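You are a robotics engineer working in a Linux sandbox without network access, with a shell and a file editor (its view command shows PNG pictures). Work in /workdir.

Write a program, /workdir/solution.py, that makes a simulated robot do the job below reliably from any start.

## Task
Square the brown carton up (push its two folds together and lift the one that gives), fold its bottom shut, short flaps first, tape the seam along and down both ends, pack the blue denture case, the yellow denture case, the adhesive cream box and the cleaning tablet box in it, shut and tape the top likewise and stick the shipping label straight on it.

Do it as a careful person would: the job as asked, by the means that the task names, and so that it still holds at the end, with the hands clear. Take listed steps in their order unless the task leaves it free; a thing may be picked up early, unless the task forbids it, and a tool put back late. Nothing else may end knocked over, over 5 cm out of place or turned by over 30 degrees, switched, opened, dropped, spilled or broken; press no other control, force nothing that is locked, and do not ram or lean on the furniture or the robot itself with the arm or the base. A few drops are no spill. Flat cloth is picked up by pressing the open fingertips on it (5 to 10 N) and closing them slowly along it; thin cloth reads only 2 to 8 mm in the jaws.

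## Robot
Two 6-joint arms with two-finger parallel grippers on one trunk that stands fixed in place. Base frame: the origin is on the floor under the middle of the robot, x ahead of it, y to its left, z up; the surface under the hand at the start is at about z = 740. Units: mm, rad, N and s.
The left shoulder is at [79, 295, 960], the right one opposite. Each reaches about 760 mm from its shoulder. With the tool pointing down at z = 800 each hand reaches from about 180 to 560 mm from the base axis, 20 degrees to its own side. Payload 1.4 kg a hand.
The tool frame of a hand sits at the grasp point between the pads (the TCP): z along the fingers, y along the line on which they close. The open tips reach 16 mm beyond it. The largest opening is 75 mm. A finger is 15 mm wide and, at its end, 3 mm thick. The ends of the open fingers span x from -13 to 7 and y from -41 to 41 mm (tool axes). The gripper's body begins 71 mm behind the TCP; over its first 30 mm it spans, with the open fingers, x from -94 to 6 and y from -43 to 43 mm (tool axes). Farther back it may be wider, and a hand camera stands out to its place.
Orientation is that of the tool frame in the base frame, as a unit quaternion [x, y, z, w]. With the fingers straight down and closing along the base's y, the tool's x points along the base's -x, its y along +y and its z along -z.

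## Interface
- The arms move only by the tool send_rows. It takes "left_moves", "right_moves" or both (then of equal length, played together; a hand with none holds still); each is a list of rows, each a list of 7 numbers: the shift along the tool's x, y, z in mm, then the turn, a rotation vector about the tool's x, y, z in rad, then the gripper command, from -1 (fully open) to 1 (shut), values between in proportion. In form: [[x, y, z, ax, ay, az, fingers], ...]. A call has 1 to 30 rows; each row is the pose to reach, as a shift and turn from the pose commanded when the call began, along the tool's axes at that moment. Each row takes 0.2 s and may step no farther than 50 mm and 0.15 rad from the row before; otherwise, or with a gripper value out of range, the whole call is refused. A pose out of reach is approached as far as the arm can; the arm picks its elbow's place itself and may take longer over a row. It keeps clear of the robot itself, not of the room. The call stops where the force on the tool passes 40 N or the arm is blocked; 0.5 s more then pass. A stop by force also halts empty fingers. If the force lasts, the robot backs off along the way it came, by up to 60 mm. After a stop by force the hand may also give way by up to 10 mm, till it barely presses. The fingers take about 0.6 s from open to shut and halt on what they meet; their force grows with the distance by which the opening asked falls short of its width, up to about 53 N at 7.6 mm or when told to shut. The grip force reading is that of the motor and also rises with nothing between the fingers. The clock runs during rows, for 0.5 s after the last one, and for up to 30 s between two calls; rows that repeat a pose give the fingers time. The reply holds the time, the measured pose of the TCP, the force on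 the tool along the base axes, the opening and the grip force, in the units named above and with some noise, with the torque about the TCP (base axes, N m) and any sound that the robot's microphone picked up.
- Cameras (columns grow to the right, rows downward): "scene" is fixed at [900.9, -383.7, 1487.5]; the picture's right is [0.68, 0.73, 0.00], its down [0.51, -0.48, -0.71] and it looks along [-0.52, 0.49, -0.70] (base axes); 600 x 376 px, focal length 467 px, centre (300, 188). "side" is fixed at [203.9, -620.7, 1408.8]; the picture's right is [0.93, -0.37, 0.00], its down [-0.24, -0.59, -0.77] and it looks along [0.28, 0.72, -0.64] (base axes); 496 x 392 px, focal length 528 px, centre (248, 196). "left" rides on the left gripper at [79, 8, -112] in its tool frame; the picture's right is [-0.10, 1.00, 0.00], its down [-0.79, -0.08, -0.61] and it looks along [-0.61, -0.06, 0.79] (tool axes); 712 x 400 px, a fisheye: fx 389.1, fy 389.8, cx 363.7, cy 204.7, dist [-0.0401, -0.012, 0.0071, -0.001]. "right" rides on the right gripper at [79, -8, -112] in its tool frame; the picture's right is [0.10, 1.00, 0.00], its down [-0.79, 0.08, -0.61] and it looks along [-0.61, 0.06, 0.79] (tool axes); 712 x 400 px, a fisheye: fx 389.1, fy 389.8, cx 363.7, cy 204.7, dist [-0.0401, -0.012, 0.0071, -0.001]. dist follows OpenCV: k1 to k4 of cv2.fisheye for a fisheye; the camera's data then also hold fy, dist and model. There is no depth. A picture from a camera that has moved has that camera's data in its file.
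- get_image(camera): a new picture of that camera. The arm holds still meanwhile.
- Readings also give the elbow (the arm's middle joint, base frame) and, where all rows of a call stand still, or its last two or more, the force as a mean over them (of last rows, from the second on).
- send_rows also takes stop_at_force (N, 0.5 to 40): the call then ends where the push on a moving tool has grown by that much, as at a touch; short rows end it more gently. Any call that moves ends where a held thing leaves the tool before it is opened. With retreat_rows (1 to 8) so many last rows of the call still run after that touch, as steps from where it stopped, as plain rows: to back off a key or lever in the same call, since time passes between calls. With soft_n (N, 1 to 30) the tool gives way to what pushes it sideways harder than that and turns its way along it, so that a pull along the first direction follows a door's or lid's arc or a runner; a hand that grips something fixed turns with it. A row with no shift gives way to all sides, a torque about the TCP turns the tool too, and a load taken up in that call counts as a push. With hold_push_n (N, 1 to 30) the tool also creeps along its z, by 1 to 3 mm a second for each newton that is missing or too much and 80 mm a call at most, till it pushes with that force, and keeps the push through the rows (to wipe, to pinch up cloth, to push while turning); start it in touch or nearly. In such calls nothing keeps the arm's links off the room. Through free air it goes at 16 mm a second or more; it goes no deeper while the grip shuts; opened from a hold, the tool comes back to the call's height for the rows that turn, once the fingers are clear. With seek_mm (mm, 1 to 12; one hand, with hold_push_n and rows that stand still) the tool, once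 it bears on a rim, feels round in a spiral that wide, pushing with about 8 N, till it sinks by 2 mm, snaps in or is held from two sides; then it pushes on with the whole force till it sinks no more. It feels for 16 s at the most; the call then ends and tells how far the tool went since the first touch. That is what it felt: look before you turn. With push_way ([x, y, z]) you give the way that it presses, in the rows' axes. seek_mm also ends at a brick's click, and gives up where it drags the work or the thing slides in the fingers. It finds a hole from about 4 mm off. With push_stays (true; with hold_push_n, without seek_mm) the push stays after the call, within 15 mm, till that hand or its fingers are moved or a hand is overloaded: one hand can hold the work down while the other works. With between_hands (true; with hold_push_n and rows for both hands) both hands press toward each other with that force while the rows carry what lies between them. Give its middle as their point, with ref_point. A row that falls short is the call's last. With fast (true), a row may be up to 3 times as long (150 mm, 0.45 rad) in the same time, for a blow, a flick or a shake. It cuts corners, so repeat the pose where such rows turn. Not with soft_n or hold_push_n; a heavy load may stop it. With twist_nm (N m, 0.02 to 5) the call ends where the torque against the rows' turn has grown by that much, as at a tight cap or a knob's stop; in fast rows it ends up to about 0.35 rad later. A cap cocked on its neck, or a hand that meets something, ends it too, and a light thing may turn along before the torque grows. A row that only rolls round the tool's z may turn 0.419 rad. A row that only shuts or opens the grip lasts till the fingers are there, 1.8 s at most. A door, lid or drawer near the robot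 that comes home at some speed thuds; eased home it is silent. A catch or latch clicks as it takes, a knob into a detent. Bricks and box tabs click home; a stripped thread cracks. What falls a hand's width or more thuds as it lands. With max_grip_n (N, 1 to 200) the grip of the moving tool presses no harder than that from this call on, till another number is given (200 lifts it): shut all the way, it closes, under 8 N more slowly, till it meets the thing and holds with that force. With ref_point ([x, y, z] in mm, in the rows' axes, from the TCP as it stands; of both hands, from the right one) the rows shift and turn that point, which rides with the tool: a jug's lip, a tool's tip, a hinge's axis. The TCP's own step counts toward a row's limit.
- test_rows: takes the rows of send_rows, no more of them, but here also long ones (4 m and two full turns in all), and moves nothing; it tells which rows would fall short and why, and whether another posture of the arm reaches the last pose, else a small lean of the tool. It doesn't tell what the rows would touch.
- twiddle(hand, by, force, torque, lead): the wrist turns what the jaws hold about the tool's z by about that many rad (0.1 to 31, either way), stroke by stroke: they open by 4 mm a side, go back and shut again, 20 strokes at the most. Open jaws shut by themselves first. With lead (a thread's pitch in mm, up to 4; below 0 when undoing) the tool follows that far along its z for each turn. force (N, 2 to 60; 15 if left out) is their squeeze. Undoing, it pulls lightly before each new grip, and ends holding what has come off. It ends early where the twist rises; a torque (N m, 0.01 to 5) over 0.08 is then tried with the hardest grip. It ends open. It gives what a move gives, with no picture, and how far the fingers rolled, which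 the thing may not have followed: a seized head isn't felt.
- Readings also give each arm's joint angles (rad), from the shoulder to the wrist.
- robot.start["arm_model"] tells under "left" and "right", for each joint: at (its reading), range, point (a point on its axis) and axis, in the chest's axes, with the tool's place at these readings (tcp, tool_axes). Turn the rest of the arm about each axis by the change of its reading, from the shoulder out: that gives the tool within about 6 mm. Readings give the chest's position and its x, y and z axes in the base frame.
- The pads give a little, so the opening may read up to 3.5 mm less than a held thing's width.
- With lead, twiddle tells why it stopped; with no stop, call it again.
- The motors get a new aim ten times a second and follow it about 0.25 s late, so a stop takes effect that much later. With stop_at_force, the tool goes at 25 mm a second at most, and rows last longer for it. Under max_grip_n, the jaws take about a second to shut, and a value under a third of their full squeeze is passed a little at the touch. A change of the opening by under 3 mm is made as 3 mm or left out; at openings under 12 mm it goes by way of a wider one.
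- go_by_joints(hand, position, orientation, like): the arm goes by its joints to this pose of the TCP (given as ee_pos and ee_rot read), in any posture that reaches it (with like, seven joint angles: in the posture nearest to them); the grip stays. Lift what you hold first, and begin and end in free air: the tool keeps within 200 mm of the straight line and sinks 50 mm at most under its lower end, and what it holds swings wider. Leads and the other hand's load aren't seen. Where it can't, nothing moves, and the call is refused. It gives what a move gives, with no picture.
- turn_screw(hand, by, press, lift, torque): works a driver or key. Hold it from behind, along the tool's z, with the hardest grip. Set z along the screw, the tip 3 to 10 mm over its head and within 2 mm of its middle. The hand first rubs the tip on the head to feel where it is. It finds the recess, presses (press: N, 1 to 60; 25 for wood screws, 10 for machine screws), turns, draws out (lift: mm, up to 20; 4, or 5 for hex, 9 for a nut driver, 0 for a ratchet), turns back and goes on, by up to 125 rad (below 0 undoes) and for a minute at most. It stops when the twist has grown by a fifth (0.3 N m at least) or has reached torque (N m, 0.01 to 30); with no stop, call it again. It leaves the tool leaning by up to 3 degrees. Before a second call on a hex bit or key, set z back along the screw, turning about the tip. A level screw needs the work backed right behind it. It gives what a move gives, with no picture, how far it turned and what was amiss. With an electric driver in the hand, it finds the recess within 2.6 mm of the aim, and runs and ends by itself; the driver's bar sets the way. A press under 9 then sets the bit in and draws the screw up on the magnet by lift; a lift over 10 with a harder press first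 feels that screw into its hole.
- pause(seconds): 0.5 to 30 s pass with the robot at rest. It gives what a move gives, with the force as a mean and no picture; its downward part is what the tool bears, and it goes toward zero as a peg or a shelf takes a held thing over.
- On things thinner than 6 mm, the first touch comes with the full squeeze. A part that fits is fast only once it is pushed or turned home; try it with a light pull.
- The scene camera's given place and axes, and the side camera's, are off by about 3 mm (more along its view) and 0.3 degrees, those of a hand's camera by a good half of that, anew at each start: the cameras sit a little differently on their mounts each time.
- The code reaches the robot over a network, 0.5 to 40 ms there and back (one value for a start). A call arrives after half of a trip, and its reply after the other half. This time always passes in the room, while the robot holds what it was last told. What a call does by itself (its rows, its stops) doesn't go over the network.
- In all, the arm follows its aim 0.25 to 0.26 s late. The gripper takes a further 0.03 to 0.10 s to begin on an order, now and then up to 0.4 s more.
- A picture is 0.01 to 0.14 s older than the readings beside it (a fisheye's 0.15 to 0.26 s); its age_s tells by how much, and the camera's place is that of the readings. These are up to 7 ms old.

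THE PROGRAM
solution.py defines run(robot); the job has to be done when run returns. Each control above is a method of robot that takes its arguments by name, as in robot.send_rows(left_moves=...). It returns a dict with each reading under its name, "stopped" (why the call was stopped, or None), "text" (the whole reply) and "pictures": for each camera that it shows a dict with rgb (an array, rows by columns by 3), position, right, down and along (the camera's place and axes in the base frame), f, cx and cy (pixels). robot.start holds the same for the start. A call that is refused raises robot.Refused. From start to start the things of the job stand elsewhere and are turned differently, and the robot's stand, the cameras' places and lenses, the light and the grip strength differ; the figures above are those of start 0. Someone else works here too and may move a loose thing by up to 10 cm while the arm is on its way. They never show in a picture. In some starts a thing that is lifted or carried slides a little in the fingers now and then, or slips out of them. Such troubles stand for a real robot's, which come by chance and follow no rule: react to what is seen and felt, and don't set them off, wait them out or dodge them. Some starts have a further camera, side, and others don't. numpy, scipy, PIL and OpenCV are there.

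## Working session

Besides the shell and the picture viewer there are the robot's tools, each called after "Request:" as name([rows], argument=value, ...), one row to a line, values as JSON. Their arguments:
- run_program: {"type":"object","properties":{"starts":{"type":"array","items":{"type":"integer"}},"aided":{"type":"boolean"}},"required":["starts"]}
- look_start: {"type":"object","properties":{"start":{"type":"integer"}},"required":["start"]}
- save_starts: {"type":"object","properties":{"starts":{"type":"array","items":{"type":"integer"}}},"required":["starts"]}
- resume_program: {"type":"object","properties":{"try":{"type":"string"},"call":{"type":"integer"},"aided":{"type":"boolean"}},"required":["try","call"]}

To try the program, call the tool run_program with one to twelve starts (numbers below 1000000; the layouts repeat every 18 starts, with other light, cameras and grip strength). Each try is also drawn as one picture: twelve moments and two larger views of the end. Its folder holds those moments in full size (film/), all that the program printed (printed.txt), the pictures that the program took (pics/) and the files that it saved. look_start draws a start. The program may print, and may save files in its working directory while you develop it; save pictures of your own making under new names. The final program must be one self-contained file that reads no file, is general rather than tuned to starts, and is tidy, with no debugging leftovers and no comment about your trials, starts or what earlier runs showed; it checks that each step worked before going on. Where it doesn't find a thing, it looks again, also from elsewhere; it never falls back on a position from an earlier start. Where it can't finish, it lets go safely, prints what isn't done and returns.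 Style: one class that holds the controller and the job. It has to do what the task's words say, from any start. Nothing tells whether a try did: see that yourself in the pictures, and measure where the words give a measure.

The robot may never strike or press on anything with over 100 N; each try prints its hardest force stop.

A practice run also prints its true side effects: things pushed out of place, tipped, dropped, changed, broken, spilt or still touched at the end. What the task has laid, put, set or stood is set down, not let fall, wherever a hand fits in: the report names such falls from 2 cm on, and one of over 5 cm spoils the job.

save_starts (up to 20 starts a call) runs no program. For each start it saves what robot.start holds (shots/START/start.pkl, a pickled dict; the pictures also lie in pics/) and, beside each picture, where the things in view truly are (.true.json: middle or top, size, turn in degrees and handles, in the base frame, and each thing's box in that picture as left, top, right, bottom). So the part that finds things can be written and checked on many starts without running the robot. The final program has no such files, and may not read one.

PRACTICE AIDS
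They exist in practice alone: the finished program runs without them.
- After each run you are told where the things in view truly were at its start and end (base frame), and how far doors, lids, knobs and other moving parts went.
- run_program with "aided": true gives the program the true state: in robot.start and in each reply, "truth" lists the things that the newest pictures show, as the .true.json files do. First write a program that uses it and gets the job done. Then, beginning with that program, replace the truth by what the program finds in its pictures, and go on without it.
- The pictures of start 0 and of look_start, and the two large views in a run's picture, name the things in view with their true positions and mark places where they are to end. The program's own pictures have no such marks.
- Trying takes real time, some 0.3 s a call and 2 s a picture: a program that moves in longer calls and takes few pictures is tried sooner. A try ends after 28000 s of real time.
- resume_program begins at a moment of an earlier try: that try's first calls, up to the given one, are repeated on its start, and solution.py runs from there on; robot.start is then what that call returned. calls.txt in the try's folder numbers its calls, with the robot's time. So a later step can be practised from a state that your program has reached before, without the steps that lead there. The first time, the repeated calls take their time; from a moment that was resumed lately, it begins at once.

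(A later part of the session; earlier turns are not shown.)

```bash
cd /workdir; cat f/30_look.py f/35_find.py f/40_square.py
```

```text
    # Seeing

    def lens(self, hand, q, error):
        return within(true_pose(hand, q, error), (self.mount[hand][0] + error[11:14], spin(error[14:]) @ self.mount[hand][1]))

    def view(self, camera):
        """The camera's latest picture at its true pose, with the arms marked as hiding what is behind them."""
        view = view_of(camera, self.now["pictures"][camera])
        if camera in HANDS:
            view["angles"] = solve(camera, within(view["pose"], inverse(self.mount[camera])))[0] + self.link_angles(camera) - self.angles(camera)
            view["pose"] = self.lens(camera, view["angles"], self.error[camera])
            finger = FINGER_RIM + (0, self.now[camera + "_opening"] / 2, 0)
            for rim in finger, finger * (1, -1, 1), PALM_RIM:
                cover_hull(view, self.point(camera, rim))
        else:
            view["pose"] = shifted(view["pose"], self.offset[camera])
        for hand in HANDS:
            centres, radii, _ = self.spheres(hand, self.pose(hand), self.now[hand + "_opening"])
            own = 2 * len(FINGER) + len(PALM)
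            shown = slice(own, own + len(self.carried[hand])) if hand == camera else slice(None)
            cover_spheres(view, centres[0, shown], radii[shown] + 7)
        self.keep(view)  #DEV
        return view

    def look(self, *cameras):
        self.call("pause", seconds=0.5)
        views = []
        for camera in cameras or (*HANDS, *self.offset):
            self.call("get_image", camera=camera)
            views.append(self.view(camera))
        return views

    def balance(self, views):
        """Finds each camera's grey from how it shows the flat carton."""
        points = within(self.bench, (vec(*np.mgrid[-170:130:8, -220:220:8], 10).reshape(-1, 3), EYE))[0]
        for camera in {view["camera"] for view in views}:
            rgb = np.vstack([colour(view, to_pixels(view, points)) for view in views if view["camera"] == camera] + [np.tile(70 * CARD, (9, 1))])
            red, green, blue = rgb.T
            self.grey[camera] = np.median(rgb[(red > blue + 30) & (red > 1.25 * blue) & (red < 2.1 * blue) & (red < 1.35 * green)], 0) / CARD

    def sight(self, view, points, hiding):
        """The colours at those points, and whether they are in plain view."""
        pixels, rays, grey = to_pixels(view, points), points - view["pose"][0], self.grey[view["camera"]]
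        plain = np.all([sample(view["clear"], pixels) > 0.99] + [entry(view["pose"][0], rays, box)[0] > 1 for box in hiding], 0)
        return np.minimum(colour(view, pixels) / grey, 250 / grey.max()), plain

    def find(self, name, model, views):
        """The place and turn at which the thing's colour best fills its outline and no more, as seen from above."""
        boxes, room = model(0, 0, np.arange(0, 360, 10)), self.room(name)
        top = max(np.max(box[0][..., 2] + apply(abs(box[1]), box[2])[..., 2]) for box in boxes)
        grid = within(self.bench, (vec(*np.mgrid[-270:401:5, -470:471:5], top - TABLE - 3), EYE))[0]
        votes, count = -0.3, 0.6
        for view in views:
            rgb, plain = self.sight(view, grid.reshape(-1, 3), room)
            votes, count = votes + plain * likeness(rgb, name), count + plain
        chart, near = np.float32(votes / count).reshape(grid.shape[:2]), vec(*np.mgrid[-210:211:5, -210:211:5], 0)
        outlines = np.float32(faces(1e5 * EZ, near.reshape(-1, 3) - 1e5 * EZ, boxes) > 0).reshape(-1, *near.shape[:2])
        rings = [cv2.dilate(outline, None, iterations=3) - outline for outline in outlines]
        filled = np.array([cv2.filter2D(chart, -1, outline / outline.sum() - 0.6 * ring / ring.sum()) for outline, ring in zip(outlines, rings)])
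        k, i, j = np.argwhere(filled == filled[:, 20:-20, 20:-20].max())[0]
        return *grid[i, j, :2], wrap(10 * k + heading(self.bench[1][:, 0]))

    def fit(self, name, model, guess, spans, views, hiding=None, shading=0):
        """The model's parameters at which its boxes best cover the thing's colour, and its faces even shades; and how well they do."""
        guess, spans, chance = vec(*guess), vec(*spans), np.random.default_rng(0)
        best, hiding = guess, self.room(name) if hiding is None else hiding

        def samples(reach, blur=4, count=2400):
            boxes = model(*(best + reach * spans * chance.uniform(-1, 1, (count // len(model(*best)), len(best)))).T)
            shares = chance.uniform(-2, 2, (len(boxes), count // len(boxes), 3)).clip(-1, 1)
            points = np.vstack([box[0] + apply(box[1], share * box[2]) for box, share in zip(boxes, shares)])
            points += chance.normal(0, blur, points.shape)
            for view in views:
                rgb, plain = self.sight(view, points, hiding)
                if plain.sum() > 9:
                    eye, worth = view["pose"][0], 1 if view["camera"] in HANDS else 0.5
                    yield eye, points[plain] - eye, worth * likeness(rgb[plain], name), np.log(rgb[plain].sum(1) + 0.3)

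        def score(tried, eye, rays, like, shade):
            face = np.broadcast_to(faces(eye, rays, tried), (9, len(rays)))
            total = (face > 0) @ like
            if shading:
                bins, weight = (face + 40 * np.arange(9)[:, None]).ravel(), np.tile(like.clip(0), 9)
                total += shading * (np.bincount(bins, weight * np.tile(shade, 9), 360) ** 2 / (np.bincount(bins, weight, 360) + 1e-6)).reshape(9, -1).sum(1)
            return total

        for reach in 1, 1, 0.5, 0.25, 0.12, 0.06:
            seen = list(samples(reach))
            for step in reach * np.diag(spans)[spans > 0]:
                tried = best + np.linspace(-1, 1, 9)[:, None] * step
                boxes = model(*tried.T)
                best = tried[np.argmax(sum(score(boxes, *one) for one in seen) - 8 * size((tried - guess) / (spans + 1e-9)) ** 2)]
        boxes = [shifted(box, 2 * CORNERS) for box in model(*best)]
        seen = [((faces(eye, rays, boxes) > 0).mean(0), like) for eye, rays, like, _ in samples(0, 9)]
        inside, outside = (sum(like[hit == side].sum() for hit, like in seen) / (30 + sum(abs(like[hit == side]).sum() for hit, like in seen)) for side in (1, 0))
        return best, (inside - outside) / 2

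    def find_bench(self, views, near, span):
        """Finds the bench by its edges, and with it what stands round it."""
        def score(x, y, yaw):
            total = 0
            for view, (rim, across) in itertools.product(views, BENCH_RIMS):
                pixels = [to_pixels(view, within(level(x, y, yaw), (rim + side * apart * across, EYE))[0]) for side in (-1, 1)]
                step = np.subtract(*(np.log(colour(view, side) + 10) for side in pixels))
                plain = least(*(sample(view["clear"], side) for side in pixels))
                total = total + size(times(plain, np.clip(5 * step - 4 * step.mean(-1, keepdims=True), -0.3, 0.3)).mean(-2))
            return total

        for apart, reach in (20, span), (7, (20, 20, 4)):
            near = search(score, *zip(np.subtract(near, reach), np.add(near, reach)))[0]
        self.bench = level(*near)
        self.things.update({name: [within(self.bench, box)] for name, box in FURNITURE.items()})
        self.balance(views)
        return near

    def watch(self, hand, target, *avoid, far=400):
        """Brings a free hand to its own side, clear of those spheres, with its camera on the target."""
        room, others = self.room(), [self.standing(OTHER[hand]), *map(all_of, avoid)]

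        def score(away, *lean):
            pose = aimed(target, away, leaning(*lean))
            off = size(within(pose, (LENS, EYE))[0] - target - far * vec(-0.35, 0.5 * SIDE[hand], 0.8))
            return (least(self.gaps(self.spheres(hand, pose, 75), room, others), 45) - off / 8 - abs(lean[2]) / 10)[:, 0]

        (away, *lean), best = search(score, (far - 60, far + 200), (-30, 70), (-60, 60), (-120, 120), crowd=48)
        say("watch", hand, vec(away, *lean), best) if best < 15 else 0  #DEV
        self.travel(hand, aimed(target, away, leaning(*lean)), 75)

    def survey(self, hand):
        """Pictures of the table from postures that differ as much as they can."""
        u, v, far, *lean = np.random.default_rng(0).uniform((-40, -200, 270, -50, -70, -180), (160, 240, 420, 80, 70, 180), (5000, 6)).T
        poses = aimed(within(self.bench, (vec(u, v, 0), EYE))[0], far, leaning(*lean), 28)
        free = np.flatnonzero(self.gaps(self.spheres(hand, poses), self.room(), [self.standing(OTHER[hand])]) > 35)
        q, chosen, views = motor_angles(hand, poses, self.error[hand])[0], [free[0]], []
        while len(chosen) < 14:
            chosen.append(free[size((q[free, None] - q[chosen]) * (2, 2, 2, 1.5, 1.5, 1)).min(1).argmax()])
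        while chosen:
            nearest = chosen.pop(abs(q[chosen] - self.angles(hand)).max(1).argmin())
            self.travel(hand, row(poses, nearest), 0)
            views += self.look(hand)
        return views

    def calibrate(self, views):
        """Finds the arms' errors, and the wrist's play in each view, at which the rays to the same spots meet best."""
        pairs, q = matches(views), np.reshape([view["angles"] for view in views], (2, -1, 6))

        def lenses(shares):
            poses = []
            for hand, angles, share in zip(HANDS, q.copy(), shares.reshape(2, -1)):
                self.error[hand] = arm_error(hand, self.home[hand], share[:len(USUAL_ERROR)])
                angles[:, 3:] += 0.12 * share[len(USUAL_ERROR):].reshape(-1, 3)
                poses.append(self.lens(hand, angles, self.error[hand]))
            return joined(*poses)

        steps = np.eye(2 * len(USUAL_ERROR) + 3 * len(views))
        shares = np.zeros(len(steps))
        for blur in 25, 12, 6, 3, 1.5, 0.8, 0.8:
            miss, likely = crossing(*lenses(shares), pairs)
            weight = likely / (blur + miss ** 2 / blur)
            slopes = np.array([crossing(*lenses(shares + step / 1000), pairs)[0] - miss for step in steps]) * 1000 * weight
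            shares -= np.linalg.solve(slopes @ slopes.T + steps, slopes @ (miss * weight) + shares)
        for view, *pose in zip(views, *lenses(shares)):
            view["pose"] = pose
        say("pairs", len(pairs), (likely & (abs(miss) < 1.5)).sum(), "%.2f" % np.median(abs(miss[likely & (abs(miss) < 3)])))  #DEV

    def get_bearings(self):
        """Looks the table over, learns from the pictures how the arms are off, and finds everything."""
        views = [self.view(camera) for camera in (*HANDS, "scene")]
        self.balance(views)
        x, y, yaw = self.find("carton", flat_panels, views)
        flat = self.fit("carton", flat_panels, (x, y, wrap(yaw, 180)), (25, 25, 8), views)[0]
        bench = self.find_bench(views, flat + (24, 14, -5), (35, 40, 20))
        self.things["clutter"], views = [within(self.bench, (vec(100, 0, 0), EYE, vec(260, 420, 80)))], []
        for hand in HANDS:
            self.watch(OTHER[hand], self.bench[0] - 230 * SIDE[hand] * self.bench[1][:, 1])
            views += self.survey(hand)
        self.calibrate(views)
        self.balance(views)
        *flat, _, up = self.fit("carton", flat_panels, (*flat, 2, 0), (35, 35, 8, 0, 15), views)[0]
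        for hand in HANDS:
            self.error[hand][8] -= up - 1.2
            self.goal[hand] = self.pose(hand)
        for view in views:
            view["pose"] = shifted(view["pose"], (1.2 - up) * EZ)
        self.watch("right", self.bench[0] - 230 * self.bench[1][:, 1])
        del self.things["clutter"]
        fixed = self.look(*self.offset)
        self.balance(fixed)
        for view in fixed:
            seen, quality = self.fit("carton", flat_panels, flat, (20, 20, 0), [view])
            self.offset[view["camera"]] = (flat - seen) * (quality > SEEN)
            say("offset", view["camera"], flat - seen, "%.2f" % quality)  #DEV
        self.find_bench(views[::2], bench, (35, 40, 12))
        for name in ("label", "gun", *GOODS):
            self.spot(name, views)
        self.put_flat(level(*flat), 2)

    def put_flat(self, flat, angle):
        self.flat, self.shear, self.at["carton"] = flat, angle - 90, lying(flat, angle)
        self.things["carton"] = [(*self.at["carton"], vec(97 + 70 * abs(cos(angle)), 6 + 70 * sin(angle), 118))]

    def best_fit(self, name, model, known, spans, views):
        """The fit near the known parameters or, where that is poor, wherever the thing shows best."""
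        best, quality = self.fit(name, model, known, spans, views)
        if quality < WELL_SEEN:
            guess = *self.find(name, lambda *place: model(*place, *known[3:]), views), *known[3:]
            best, quality = max((best, quality), self.fit(name, model, guess, spans, views), key=lambda found: found[1])
        return best, quality

    def spot(self, name, views):
        """Notes where a loose thing lies; tells how well it is seen."""
        def pose(x, y, yaw):
            return level(x, y, yaw, TABLE + SHAPES[name][1])

        (x, y, yaw), quality = self.best_fit(name, lambda *place: shape(name, pose(*place)), placing(self.at.get(name, self.bench)), (15, 15, 60 if name in GOODS else 20), views)
        ahead = heading(self.bench[1][:, 0])
        if quality > SEEN or name not in self.at:
            self.put(name, pose(x, y, ahead + wrap(yaw - ahead, 360 if name == "gun" else 180)))
        self.judge(name, quality)  #DEV
        return quality

    def spot_flat(self, views):
        """Notes where the carton lies and how far it has opened; tells how well it is seen."""
        (x, y, yaw, angle), quality = self.best_fit("carton", flat_panels, (*placing(self.flat), 90 + self.shear), (30, 30, 8, 40), views)
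        if quality > SEEN:
            self.put_flat(level(x, y, wrap(yaw, 180)), angle if angle > 6 else 2)
        self.judge("carton", quality)  #DEV
        return quality

    def spot_carton(self, views):
        """Notes the carton's place, its shear and its upper flaps; tells how well it is seen."""
        place, axes = self.at["carton"]

        def pose(x, y, yaw):
            return vec(x, y, place[2]), turn(EZ, wrap(yaw, 180)) @ axes

        def model(x, y, yaw, shear, *upper):
            return panels(pose(x, y, yaw), shear, upper, self.lower)

        found, quality = self.best_fit("carton", model, (*place[:2], 0, 0, *self.upper), (25, 25, 12, 15, 25, 25, 25, 25), views)
        if quality > SEEN:
            self.shear = found[3]
            self.put_carton(pose(*found[:3]), found[4:])
        self.judge("carton", quality)  #DEV
        return quality

    def watch_both(self, target, far=400):
        for hand in sorted(HANDS, key=lambda hand: SIDE[hand] * (self.goal[hand][0] - target)[1]):
            self.watch(hand, target, far=far)

    # Squaring

    def plan_squaring(self):
        """Where the fingertips take the two folds, how the hands lean, and to where the flat carton is slid first."""
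        flat, room = self.flat, self.room("carton")

        def score(along, ahead, yaw, *leans):
            place, gaps = within(flat, level(ahead, 0, yaw, 0)), []
            for hand, lean in zip(HANDS, (leans[:2], leans[2:])):
                path = joined(at_fold(flat, hand, along, lean, out=12), at_fold(place, hand, along, lean, vec(2, 60, 138), vec(0, SLIDE, SLIDE)))
                gaps.append(self.gaps(self.spheres(hand, path, FOLD_JAWS[hand]), room, table=TABLE - 30).min(-1))
            tube = outline(within(place, (vec(0, vec(70, 70 - SLIDE), 74), EYE)), vec(118, 97, 74))
            return least(*gaps, 12) + least(clearance(tube, TRUNK[:1]), 8) + least(clearance(outline(shifted(place, 20 * EZ), vec(118, 165, 0), 9), room), 0) / 2 \
                - (abs(along) / 8 + abs(ahead) / 4 + abs(yaw) / 2 + abs(vec(*leans) - (10, -30, 20, 20)) @ (0.2, 0.6, 0.2, 0.6))[:, 0]

        (along, ahead, yaw, *leans), best = search(score, (-38, 38), (0, 60), (-20, 20), (3, 35), (-34, -22), (3, 40), (14, 24), rounds=12)
        say("squaring", vec(along, ahead, yaw, *leans), best)  #DEV
        return along, within(flat, level(ahead, 0, yaw, 0)), dict(zip(HANDS, (leans[:2], leans[2:])))

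    def square(self, higher):
        """Pushes the folds together, lifts the right one, and takes it well past square, as the card springs back."""
        for _ in range(3):
            flat, (along, place, leans) = self.flat, self.plan_squaring()
            self.travel_both({hand: at_fold(flat, hand, along, leans[hand], out=20, up=50) for hand in HANDS}, 0)
            views = self.look()
            self.spot_flat(views)
            if size(placing(flat) - placing(self.flat)) < 15:
                break
        first, raised = 90 + self.shear, {}
        flats = {hand: level(*self.fit("carton", flat_panels, (*placing(flat), first), (12, 12, 0, 0), [view])[0][:3]) for hand, view in zip(HANDS, views)}
        say("own", *((flats[hand][0] - flat[0])[:2] for hand in HANDS))  #DEV

        def hands(*state, up=0, only=HANDS, **out):
            return {hand: at_fold(flats[hand], hand, along, leans[hand], *state, up=up + raised.get(hand, 0), **out) for hand in only}

        def squeeze(angle, force):
            self.press("left", place[1] @ vec(0, -0.95 * force, -1), FOLD_SPOT["left"])
            self.press("right", place[1] @ vec(0, force, -force * np.tan(rad(angle / 3))), FOLD_SPOT["right"])
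            sent = self.move(10, **hands(angle))
            gap = size(np.subtract(*(self.point(hand, FOLD_SPOT[hand]) for hand in HANDS)))
            self.show("%d %d N gap %.1f" % (angle, force, gap), "lr", place)  #DEV
            return gap if sent else 0

        touching = {hand: tool_at(within(flats[hand], (vec(along, 180 * SIDE[hand], 0), EYE))[0], pose[1], vec(7, 3 * SIDE[hand], 16)) for hand, pose in hands().items()}
        self.follow(25, **{hand: shifted(pose, times(vec(25, 18), EZ)) for hand, pose in touching.items()})
        self.move(4, **touching)
        for hand in HANDS:
            self.press(hand, -4 * EZ)
        self.move(**touching)
        raised.update({hand: self.pose(hand)[0][2] - touching[hand][0][2] + higher[hand] for hand in HANDS})
        say("raised", *raised.values(), *(self.pose(hand)[0] - touching[hand][0] for hand in HANDS))  #DEV
        raised["right"] -= 5 * (first > 2)
        self.relax("right")
        self.move(right=joined(shifted(touching["right"], 20 * EZ), hands(first, out=25, up=12)["right"]))
        self.opening["right"] = FOLD_JAWS["right"]
        self.press("left", -EZ)
        self.follow(6, **hands(first, out=vec(12, 8, 4, 0, -3)))
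        squeeze(first, min(8, 1 / sin(first)))
        flats.update(left=place, right=place)
        force = 17
        if first < 20:
            width = squeeze(first, 10)
            for angle, force in (14, 10), (18, 15), (21, 17), (24, 20), (26, 23), (28, 26), (28, 29):
                if squeeze(angle, force) < width - 0.5 - force / 4:
                    break
                self.correct("right")
        self.rub["right"] = np.zeros(3)
        for angle, share in (25, 0.9), (32, 0.68), (40, 0.5), (50, 0.35), (60, 0.2):
            if angle > first + 10 and not 260 < squeeze(angle, share * max(force, 17)) < 335 - angle / 2.5:
                self.relax(*HANDS)
                self.move(**hands(angle, out=vec(10, 30), up=vec(10, 50)))
                return
        self.relax("left")
        raised["left"] += 10
        raised["right"] -= 5 * (first == 2)
        self.press("right", 2 * place[1][:, 1], FOLD_SPOT["right"])
        self.follow(20, **hands(max(first, 60), vec(0, 0, SLIDE), out=vec(4, 0, 0)))
        self.show("slid", "lr", place)  #DEV
        self.follow(25, **hands(vec(75, 90, 100), SLIDE))
        self.show("upright", "lr", place)  #DEV
        self.press("right", place[1] @ vec(0, 2, -6), FOLD_SPOT["right"])
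        self.settle("right", rounds=1)
        self.move(**hands(100, SLIDE, out=vec(20, 70), up=vec(50, 200), only=["left"]))
        self.press("right", place[1] @ vec(0, 2, -4), FOLD_SPOT["right"])
        self.move(10, **hands(vec(110, 120, 130, 138), SLIDE, up=3, only=["right"]))
        self.call("pause", seconds=12)
        self.show("over", "r", place)  #DEV
        self.relax("right")
        self.move(10, **hands(vec(135, 120, 105, 90, 85), SLIDE, up=vec(10, 10, 10, 10, 60), only=["right"]))
        self.put_flat(within(place, (-SLIDE * EY, EYE)), 90)

    def plan_hoisting(self):
        """The hand, and its path, that takes the lying carton by its uppermost bottom flap and stands it on its other end."""
        carton, room, plans = self.at["carton"], self.room("carton"), []
        tilt, drawn, lift = np.array([(0, 0, 0), (15, 0, 0), (30, 0.1, 6), (44, 0.55, 15), (57, 1, 15), (68, 1, 6), (79, 1, 3), (90, 1, 1)]).T
        edge = vec(0, -73.5, -118)

        def paths(side, bend, slant, along, last, ahead):
            pivot = within(carton, (edge + times(drawn * (191.5 - ahead), EZ), EYE))[0] + times(lift, EZ)
            tube = tool_at(pivot, carton[1] @ turn(EX, -tilt), edge)
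            grips = flap_grip(tube, 90, tilt - np.clip(tilt + 0.65 * bend - 4, bend, last), slant, along, 48, side)
            entering = flap_grip(carton, 90, self.upper[1], slant, along, 45)[0], grips[1][..., :1, :, :]
            return tube, joined(withdrawn(entering, vec(60, 0)), grips, withdrawn(row(grips, [-1]), 70))

        for hand, side in itertools.product(HANDS, (-1, 1)):
            def score(bend, slant, along, last, ahead):
                tube, path = paths(side, bend, slant, along, last, ahead)
                entering, sides = self.spheres(hand, row(path, [0, 1]), 75), [flap(carton, facing, 0) for facing in (0, 180)]
                return least(self.gaps(self.spheres(hand, path, 20), room).min(-1), clearance(entering, room + sides) + 8, 30,
                             clearance(outline(row(tube, slice(2, None)), vec(97, 72, 118)), room) + 18, self.on_bench(outline(row(tube, [-1]), vec(97, 72, 118), 2)) + 15) \
                    - (bend / 3 + abs(slant) / 10 + abs(along) / 6 + abs(last - 86 - 0.65 * bend) / 4 + abs(ahead) / 15)[:, 0]

            way, best = search(score, (15, 52), (-55, 55), (-40, 40), (85, 115), (-40, 60), crowd=48)
            plans.append((best, hand, *paths(side, *way)))
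            say("hoist", hand, side, way, best) if best > -20 else 0  #DEV
        return max(plans, key=lambda plan: plan[0])[1:]

    def hoist(self):
        hand, tube, path = self.plan_hoisting()
        self.watch(OTHER[hand], tube[0][-1], self.spheres(hand, path, 75))
        self.travel(hand, row(path, 0), 75)
        self.look()  #DEV
        self.follow(20, **{hand: row(path, 1)})
        self.show("in", hand[0])  #DEV
        self.opening[hand] = 0
        self.move(6, **{hand: row(path, [2, 2, 2])})
        for k in range(3, 10):
            self.show("hoist", hand[0])  #DEV
            self.move(12, **{hand: row(path, k)})
            self.correct(hand)
        self.show("hoist", hand[0])  #DEV
        self.relax(hand)
        self.jaws(hand, 36)
        self.move(**{hand: row(path, -1)})
        self.put_carton(within(row(tube, -1), (np.zeros(3), turn(EZ, 180))), (0, 0, 0, -10))
        self.show("stands")  #DEV
```

```bash
cd /workdir; cat f/50_close.py f/55_turn.py f/60_gun.py
```

```text
    # Folding

    def spread_long_flaps(self, carton):
        """Bends both long flaps outward, so that they are out of the short ones' way."""
        room = self.room("carton") + [flap(carton, end, 0) for end in (0, 180)]

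        def gripping(hand, slant, along, side, angle=vec(0, 0, -40, SPREAD), out=vec(105, 52, 52, 105)):
            return flap_grip(carton, 90 * SIDE[hand], angle, slant, along, out, side)

        def arm(hand, *way):
            spheres = self.spheres(hand, gripping(hand, *way), 36)
            return spheres, least(self.gaps(spheres, room), 20).min(-1) - np.abs(vec(*way)).sum((-1, -2)) / 40

        ways = self.plan_pair(arm, (-50, 50), (-50, 50), (-1, 1))

        def hands(angle, out=52):
            return {hand: gripping(hand, *way, angle, out) for hand, way in ways.items()}

        self.things["carton"] = body(carton, 118)
        self.travel_both(hands(0, 105), 45)
        self.settle(*HANDS, rounds=1)
        self.move(8, **hands(0))
        self.opening.update(left=0, right=0)
        self.move(**hands(np.zeros(4)))
        self.move(**hands(-42))
        self.show("spread", "lr", carton)  #DEV
        self.relax(*HANDS)
        self.move(**hands(SPREAD))
        self.opening.update(left=30, right=30)
        self.move(**hands(np.full(3, SPREAD)))
        self.move(**hands(SPREAD, 110))
        self.show("spread")  #DEV

    def fold_short_flaps(self, carton, spread):
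        """A hand to each flap, so that their pushes cancel. They go well past level, as the card springs back."""
        room, folding = self.room("carton") + [flap(carton, side, spread) for side in (90, -90)], np.linspace(-20, 121, 13)
        facing = {"left": 0, "right": 180}

        def pushing(hand, x, y, roll, dx, dy):
            share = np.linspace(0, 1, 13)
            return tool_at(on_flap(carton, facing[hand], folding, 0, 53 - 6 * share), leaning(x + share * dx, y + share * dy, roll))

        def arm(hand, *way):
            spheres = self.spheres(hand, pushing(hand, *way))
            gaps = least(self.gaps(spheres, room), self.slant_gaps(spheres, *(flap(carton, end, folding.clip(-5)) for end in (0, 180))), 18)
            return spheres, gaps.min(-1) - (np.hypot(*way[:2]) / 5 + np.hypot(*way[3:]) / 30)[:, 0]

        paths = {hand: pushing(hand, *way) for hand, way in self.plan_pair(arm, (-40, 60), (-60, 60), (-180, 180), (-30, 30), (-30, 30)).items()}
        self.things["carton"] = body(carton, 118)
        self.travel_both({hand: shifted(row(path, 0), 12 * SIDE[hand] * carton[1][:, 0]) for hand, path in paths.items()}, 0)
        self.settle(*HANDS, rounds=1)
        for k, angle in enumerate(folding):
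            for hand in HANDS:
                self.press(hand, -np.clip(angle / 3, 0, 4.5) * flap(carton, facing[hand], angle)[1][:, 0])
            if not self.follow(20, **{hand: row(path, k) for hand, path in paths.items()}):
                break
        self.call("pause", seconds=8)
        self.show("short %d" % folding[k], "lr", carton)  #DEV
        self.relax(*HANDS)
        self.move(20, **{hand: row(path, slice(k, None, -1)) for hand, path in paths.items()})
        self.show("shorts free")  #DEV

    def fold_long_flaps(self, carton, target, spread):
        """The right hand sets the carton to the target by its right flap and rolls that over the short flaps, which the left keeps down.
        Then the left hand folds the other flap."""
        room, rolled, folding = self.room("carton"), np.linspace(spread, 60, 4), np.linspace(spread - 20, 97, 12)
        yielding = np.interp(folding, (-5, 15, 35), (60, 52, 43))

        def spanning(sideways, lean, across):
            return within(target, tool_at(vec(0, across, np.full(4, 42)), turn(EX, sideways) @ turn(EY, lean) @ frame(-EZ, EX)))

        def pushing(along, x, y, roll, dx, dy):
            share = np.linspace(0, 1, 12)
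            return tool_at(on_flap(target, 90, folding, along, 54), leaning(x + share * dx, y + share * dy, roll))

        def first(slant, where, *span):
            free = joined(flap_grip(carton, -90, spread, slant, where, vec(100, 52)), flap_grip(target, -90, 44, slant, where, vec(52, 115)))
            right, left = self.spheres("right", flap_grip(target, -90, rolled, slant, where), 4), self.spheres("left", spanning(*span), 75)
            return least(self.gaps(self.spheres("right", free, 45), room).min(-1), self.gaps(right, room, [left]).min(-1), 20,
                         box_gap(right, body(target)).min((-1, -2)) + 12, self.gaps(left, room).min(-1),
                         self.gaps(left, [flap(target, 90, spread), flap(target, -90, rolled)]).min(-1) + 5) \
                - (abs(where / 20) + abs(span[1] / 3) + abs(span[2] / 20))[:, 0]

        def second(*way):
            left, right = self.spheres("left", pushing(*way)), self.spheres("right", rolling(yielding), 4)
            gaps = least(self.gaps(left, room, [right]), self.slant_gaps(left, flap(target, 90, folding.clip(spread - 5))), 18)
            return gaps.min(-1) - (abs(way[0]) / 10 + np.hypot(*way[1:3]) / 6 + np.hypot(*way[4:]) / 30)[:, 0]

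        def rolling(angle, out=52, place=target):
            return flap_grip(place, -90, angle, slant, where, out)

        (slant, where, *span), best = search(first, (20, 75), (-75, -20), (-45, 10), (-4, 4), (0, 40))
        say("long", vec(slant, where, *span), best)  #DEV
        way, best = search(second, (-70, 0), (-40, 60), (-60, 60), (-180, 180), (-30, 30), (-30, 30))
        say("second", way, best)  #DEV
        holding, path = row(spanning(*span), 0), pushing(*way)
        self.things["carton"] = body(carton, 118)
        self.park("left")
        self.travel("right", rolling(spread, 100, carton), 45)
        self.follow(20, right=rolling(spread, 52, carton))
        self.jaws("right", 0)
        self.show("gripped", "r", carton)  #DEV
        self.move(10, right=joined(shifted(self.goal["right"], 3 * EZ), shifted(rolling(spread), 3 * EZ), rolling(spread)))
        self.settle("right")
        self.show("set", "r", target)  #DEV
        self.things["carton"] = body(target, 80)
        self.travel("left", withdrawn(holding, 125), 75, self.room() + [flap(target, side, spread) for side in (90, -90)])
        self.follow(25, left=withdrawn(holding, 25))
        self.follow(10, left=holding)
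        self.settle("left", rounds=1)
        self.show("shorts", "l", target)  #DEV
        self.follow(16, left=holding, right=rolling(rolled[1:]))
        self.show("roll", "lr", target)  #DEV
        self.relax("left")
        self.move(left=withdrawn(holding, 125))
        self.things["carton"] = body(target, 120)
        self.travel("left", shifted(row(path, 0), 20 * target[1][:, 1]), 0, self.room() + [flap(target, 90, spread)])
        self.settle("left", rounds=1)
        self.show("outside", "lr", target)  #DEV
        for k, angle in enumerate(folding):
            force = np.clip((angle - spread) / 2, 0, 6) * flap(target, 90, angle)[1][:, 0]
            self.press("left", -force)
            self.press("right", force * (1, 1, 0))
            self.move(20, left=row(path, k), right=rolling(yielding[k]))
            self.correct("left")
            self.show("push %d" % angle, "lr", target)  #DEV
        self.relax("right")
        self.jaws("right", 25)
        self.move(right=rolling(vec(40, 25), 115))
        self.show("both", "lr", target)  #DEV
        self.relax("left")
        self.move(left=joined(row(path, [10, 8, 6]), shifted(row(path, 6), 70 * EZ)))
        self.show("creased", "", target)  #DEV

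    def hold_shut(self, carton):
        """The right hand comes down on the rims of both long flaps."""
        self.park("left")
        self.travel("right", across_seam(carton, 30, 11, 100, 60), 14)
        for k in range(4):
            self.follow(12, right=row(across_seam(carton, 30, vec(-4, -32, -20, 0), vec(72, 60, 34, 0), vec(60, 56, 44, 38)), k))
            self.show("down", "r", carton)  #DEV
        self.relax("right")
        self.press("right", -11 * EZ, HEEL)
        self.settle("right")
        self.things["carton"] = body(carton)
        self.show("hold", "r", carton)  #DEV

    # Moving the carton

    def plan_pinching(self, facing, pitch, wanted, play):
        """The carton's way to about the wanted place and turn, tumbling forward by the pitch, and the hands' on two opposite walls."""
        (place, axes), room, share = self.at["carton"], self.room("carton"), np.linspace(0, 1, 7)
        ends = vec(*(48 + 70 * cos(flaps.min()) for flaps in (self.upper, self.lower))).clip(51)
        bulk = vec(0, 0, (ends[0] - ends[1]) / 2), EYE, vec(98, 73, ends.mean())
        first = wanted[2] + wrap(heading(axes @ turn(EZ, facing)[:, 0]) - 90 - wanted[2], 180)
        spot, half = vec(-38, 0, -5 * axes[2, 2]) if pitch else vec(0, 0, 20), 73.5 if facing else 98.5

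        def carrying(x, y, yaw):
            across = turn(EZ, first + share * (yaw - first))
            turned = across @ turn(EY, share * pitch) @ turn(EZ, -first) @ axes
            high = TABLE + abs(turned[..., 2, :]) @ bulk[2] - turned[..., 2, :] @ bulk[0] + 8 * (share % 1 > 0)
            return vec(place[0] + share * (x - place[0]), place[1] + share * (y - place[1]), high), turned, across

        def pinching(hand, path, cone, aim, off=0):
            point = within((path[0], path[2] @ turn(EY, share * pitch)), (spot + SIDE[hand] * (half + off) * EY, EYE))[0]
            return tool_at(point, path[2] @ turn(EY, aim + share * pitch * 5 / 6) @ turn(EX, SIDE[hand] * (90 - cone)))

        def score(x, y, yaw, *ways):
            path = carrying(x, y, yaw)
            arms = [self.spheres(hand, joined(row(pinching(hand, path, *way, 25), [0]), pinching(hand, path, *way))) for hand, way in zip(HANDS, (ways[:2], ways[2:]))]
            rim, foot = (outline(row(within(path[:2], bulk)[:2], k), bulk[2]) for k in ([3, 5, 6], [6]))
            if len(x) == 1: say("   ", *(self.gaps(arm, room).min() for arm in arms), sphere_gap(*arms).min(), clearance(rim, room)[0], self.on_bench(foot)[0])  #DEV
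            return least(self.gaps(arms[0], room, arms[1:]), self.gaps(arms[1], room), 30).min(-1) + least(clearance(rim, room), self.on_bench(foot), 15) \
                - ((ways[0] + ways[2]) / 10 + np.hypot(x - wanted[0], y - wanted[1]) / 10 + abs(yaw - wanted[2]) / 3)[:, 0]

        way, best = search(score, *zip(np.subtract(wanted, play), np.add(wanted, play)), *[(43, 60), (85, 200)] * 2, crowd=64, rounds=12)
        say("pinch", first, way, best); best < 15 and score(*way[:, None, None])  #DEV
        path = carrying(*way[:3])
        return path, lambda off: {hand: pinching(hand, path, *lean, off) for hand, lean in zip(HANDS, (way[3:5], way[5:]))}

    def move_carton(self, facing, pitch, wanted, play=(0, 0, 0), force=9):
        path, pinching = self.plan_pinching(facing, pitch, wanted, play)

        def hands(k, off=0):
            return {hand: row(way, k) for hand, way in pinching(off).items()}

        self.travel_both(hands(0, 28), 0)
        self.look()  #DEV
        self.follow(15, **hands(0, 12))
        self.settle(*HANDS, rounds=1)
        self.move(4, **hands(0))
        for k in range(7):
            for hand in HANDS:
                self.press(hand, -force * SIDE[hand] * path[2][k, :, 1])
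            self.follow(20, **hands(k))
            self.show("gap %d" % size(self.point("left") - self.point("right")), "lr", (path[0][k], path[2][k]))  #DEV
            if size(self.point("left") - self.point("right")) < (135 if facing else 185):
                break
        self.relax(*HANDS)
        self.move(**hands([k] * 3))
        self.move(6, **hands(k, 28))
        self.put_carton(row(path[:2], k))

    # The tape gun

    def take_gun(self, facing):
        for _ in range(3):
            gun = self.at["gun"]
            self.travel("left", withdrawn(within(gun, gun_grip(facing)), 70), 55)
            self.spot("gun", self.look("left", *self.offset))
            if size(placing(gun) - placing(self.at["gun"])) < 15:
                break
        grip = within(self.at["gun"], gun_grip(facing))
        self.follow(15, left=withdrawn(grip, vec(60, 30)))
        self.move(5, left=grip)
        self.show("at gun", "l", self.at["gun"])  #DEV
        width = self.jaws("left", 0)
        say("gun width", width)  #DEV
        self.gun_hold = inverse(gun_grip(facing))
        self.carried["left"] = np.c_[within(self.gun_hold, (GUN_SPHERES[:, :3], EYE))[0], GUN_SPHERES[:, 3]]
        self.weight["left"] = GUN_WEIGHT * EZ, within(self.gun_hold, (vec(18, 0, 0), EYE))[0]
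        del self.things["gun"]
        self.follow(left=shifted(grip, 15 * EZ))

    def holding_gun(self, gun):
        return within(gun, inverse(self.gun_hold))

    def lay_gun(self, gun):
        grip = self.holding_gun(gun)
        self.follow(left=shifted(grip, 4 * EZ))
        self.weight["left"], self.carried["left"] = (np.zeros(3), TIP), np.zeros((0, 4))
        self.relax("left")
        self.move(5, left=grip)
        self.jaws("left", 55)
        self.move(left=withdrawn(grip, 70))
        self.put("gun", gun)

    def shift_gun(self, gun):
        """Carries the gun there just above the table."""
        self.take_gun(-1)
        self.move(12, left=shifted(self.holding_gun(between(self.at["gun"], gun, np.linspace(0.2, 1, 5))), 15 * EZ))
        self.lay_gun(gun)

    def gun_rest(self):
        """A place out of the way, at which the left hand can take the gun either way round."""
        room, first = self.room("gun"), self.at["gun"]

        def score(*where):
            gun = within(self.bench, level(*where, SHAPES["gun"][1]))
            grips = joined(*(withdrawn(within(gun, gun_grip(facing)), vec(0, 70)) for facing in (1, -1)))
            swept = spheres_at(shifted(between(first, gun, vec(0.4, 0.7)), 15 * EZ), GUN_SPHERES)
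            laid = spheres_at(gun, GUN_SPHERES)
            return least(self.gaps(self.spheres("left", grips, 55), room, table=TABLE - 20).min(-1), clearance(swept, room) + 6, clearance(laid, room),
                         self.on_bench(spheres_at(gun, GUN_SPHERES[3:])), 15) + ((laid[0] - self.bench[0]) @ self.bench[1][:, 1]).min((-1, -2)) / 10

        where, best = search(score, (-110, 80), (150, 340), (-90, -10))
        say("gun rest", where, best)  #DEV
        return within(self.bench, level(*where, SHAPES["gun"][1]))

    def taping_place(self, carton):
        """A place for the carton, at which the left hand can draw the gun over it and the right hand can hold it."""
        room, grip = self.room("carton"), gun_grip(1)
        others = [box for name, box in self.things.items() if name != "carton"]

        def placed(u, v, yaw):
            return within(self.bench, (vec(u, v, carton[0][2] - TABLE), EYE))[0], turn(EZ, yaw)

        def score(*where):
            place = placed(*where)
            gun, foot = gun_on(place, *SEAM.T[:3]), spheres_at(place, FOOTPRINT + (0, 0, TABLE - carton[0][2], 0))
            holder = self.spheres("right", across_seam(place, vec(55, 55, -15), vec(26, 92, 0), vec(0, 60, 0), 45), 36)
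            return least(self.gaps(self.spheres("left", within(gun, grip)), room).min(-1), self.gaps(holder, room).min(-1), 30,
                         box_gap(spheres_at(gun, GUN_SPHERES), TRUNK[0]).min((-1, -2)) + 12, self.on_bench(foot) + 15,
                         *(box_gap(foot, box).min((-1, -2)) - 10 for box in others)) \
                - (size(place[0][..., :2] - (410, 45)) / 15 + abs(where[2] - 35) / 5)[:, 0]

        where, best = search(score, (-40, 130), (-130, 100), (15, 70))
        say("station", where, placed(*where)[0], best)  #DEV
        return placed(*where)

    def on_bench(self, spheres):
        """How far the spheres stay behind the table's near edge."""
        return ((spheres[0] - self.bench[0]) @ self.bench[1][:, 0]).min((-1, -2)) - BENCH_EDGE

    def tape(self, carton):
        """Draws the gun up the near end, along the seam and down the far end, and tips it there to cut."""
        spot = within(self.gun_hold, (ROLLER, EYE))[0]

        def roll(*stations, harder=1):
            self.heard = ""
            for along, up, slope, *push in SEAM[list(stations)]:
                self.press("left", carton[1] @ vec(push[0], 0, push[1]) * harder, spot)
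                self.follow(12 if any(push) else 25, left=self.holding_gun(gun_on(carton, along, up, slope)))
                self.show("tape", "l", carton)  #DEV
            return "rip" in self.heard

        self.travel("left", self.holding_gun(gun_on(carton, *SEAM[0, :3])))
        self.settle("left", rounds=1)
        roll(1, 2, 3)
        roll(4, 5, 6, 7, 8)
        self.relax("right")
        self.move(right=across_seam(carton, vec(30, 30, -15), vec(0, 100, 100), vec(25, 50, 50)))
        roll(9)
        self.move(right=across_seam(carton, -15, 14, 25))
        self.follow(12, right=across_seam(carton, -15, 14, 3))
        self.press("right", -11 * EZ, HEEL)
        self.settle("right", rounds=1)
        roll(10, 11, 12, 13, 14)
        roll(15)
        self.relax(*HANDS)
        self.move(left=self.holding_gun(gun_on(carton, 150, vec(0, 90), 55)), right=across_seam(carton, -15, vec(14, 100), vec(30, 70)))
```

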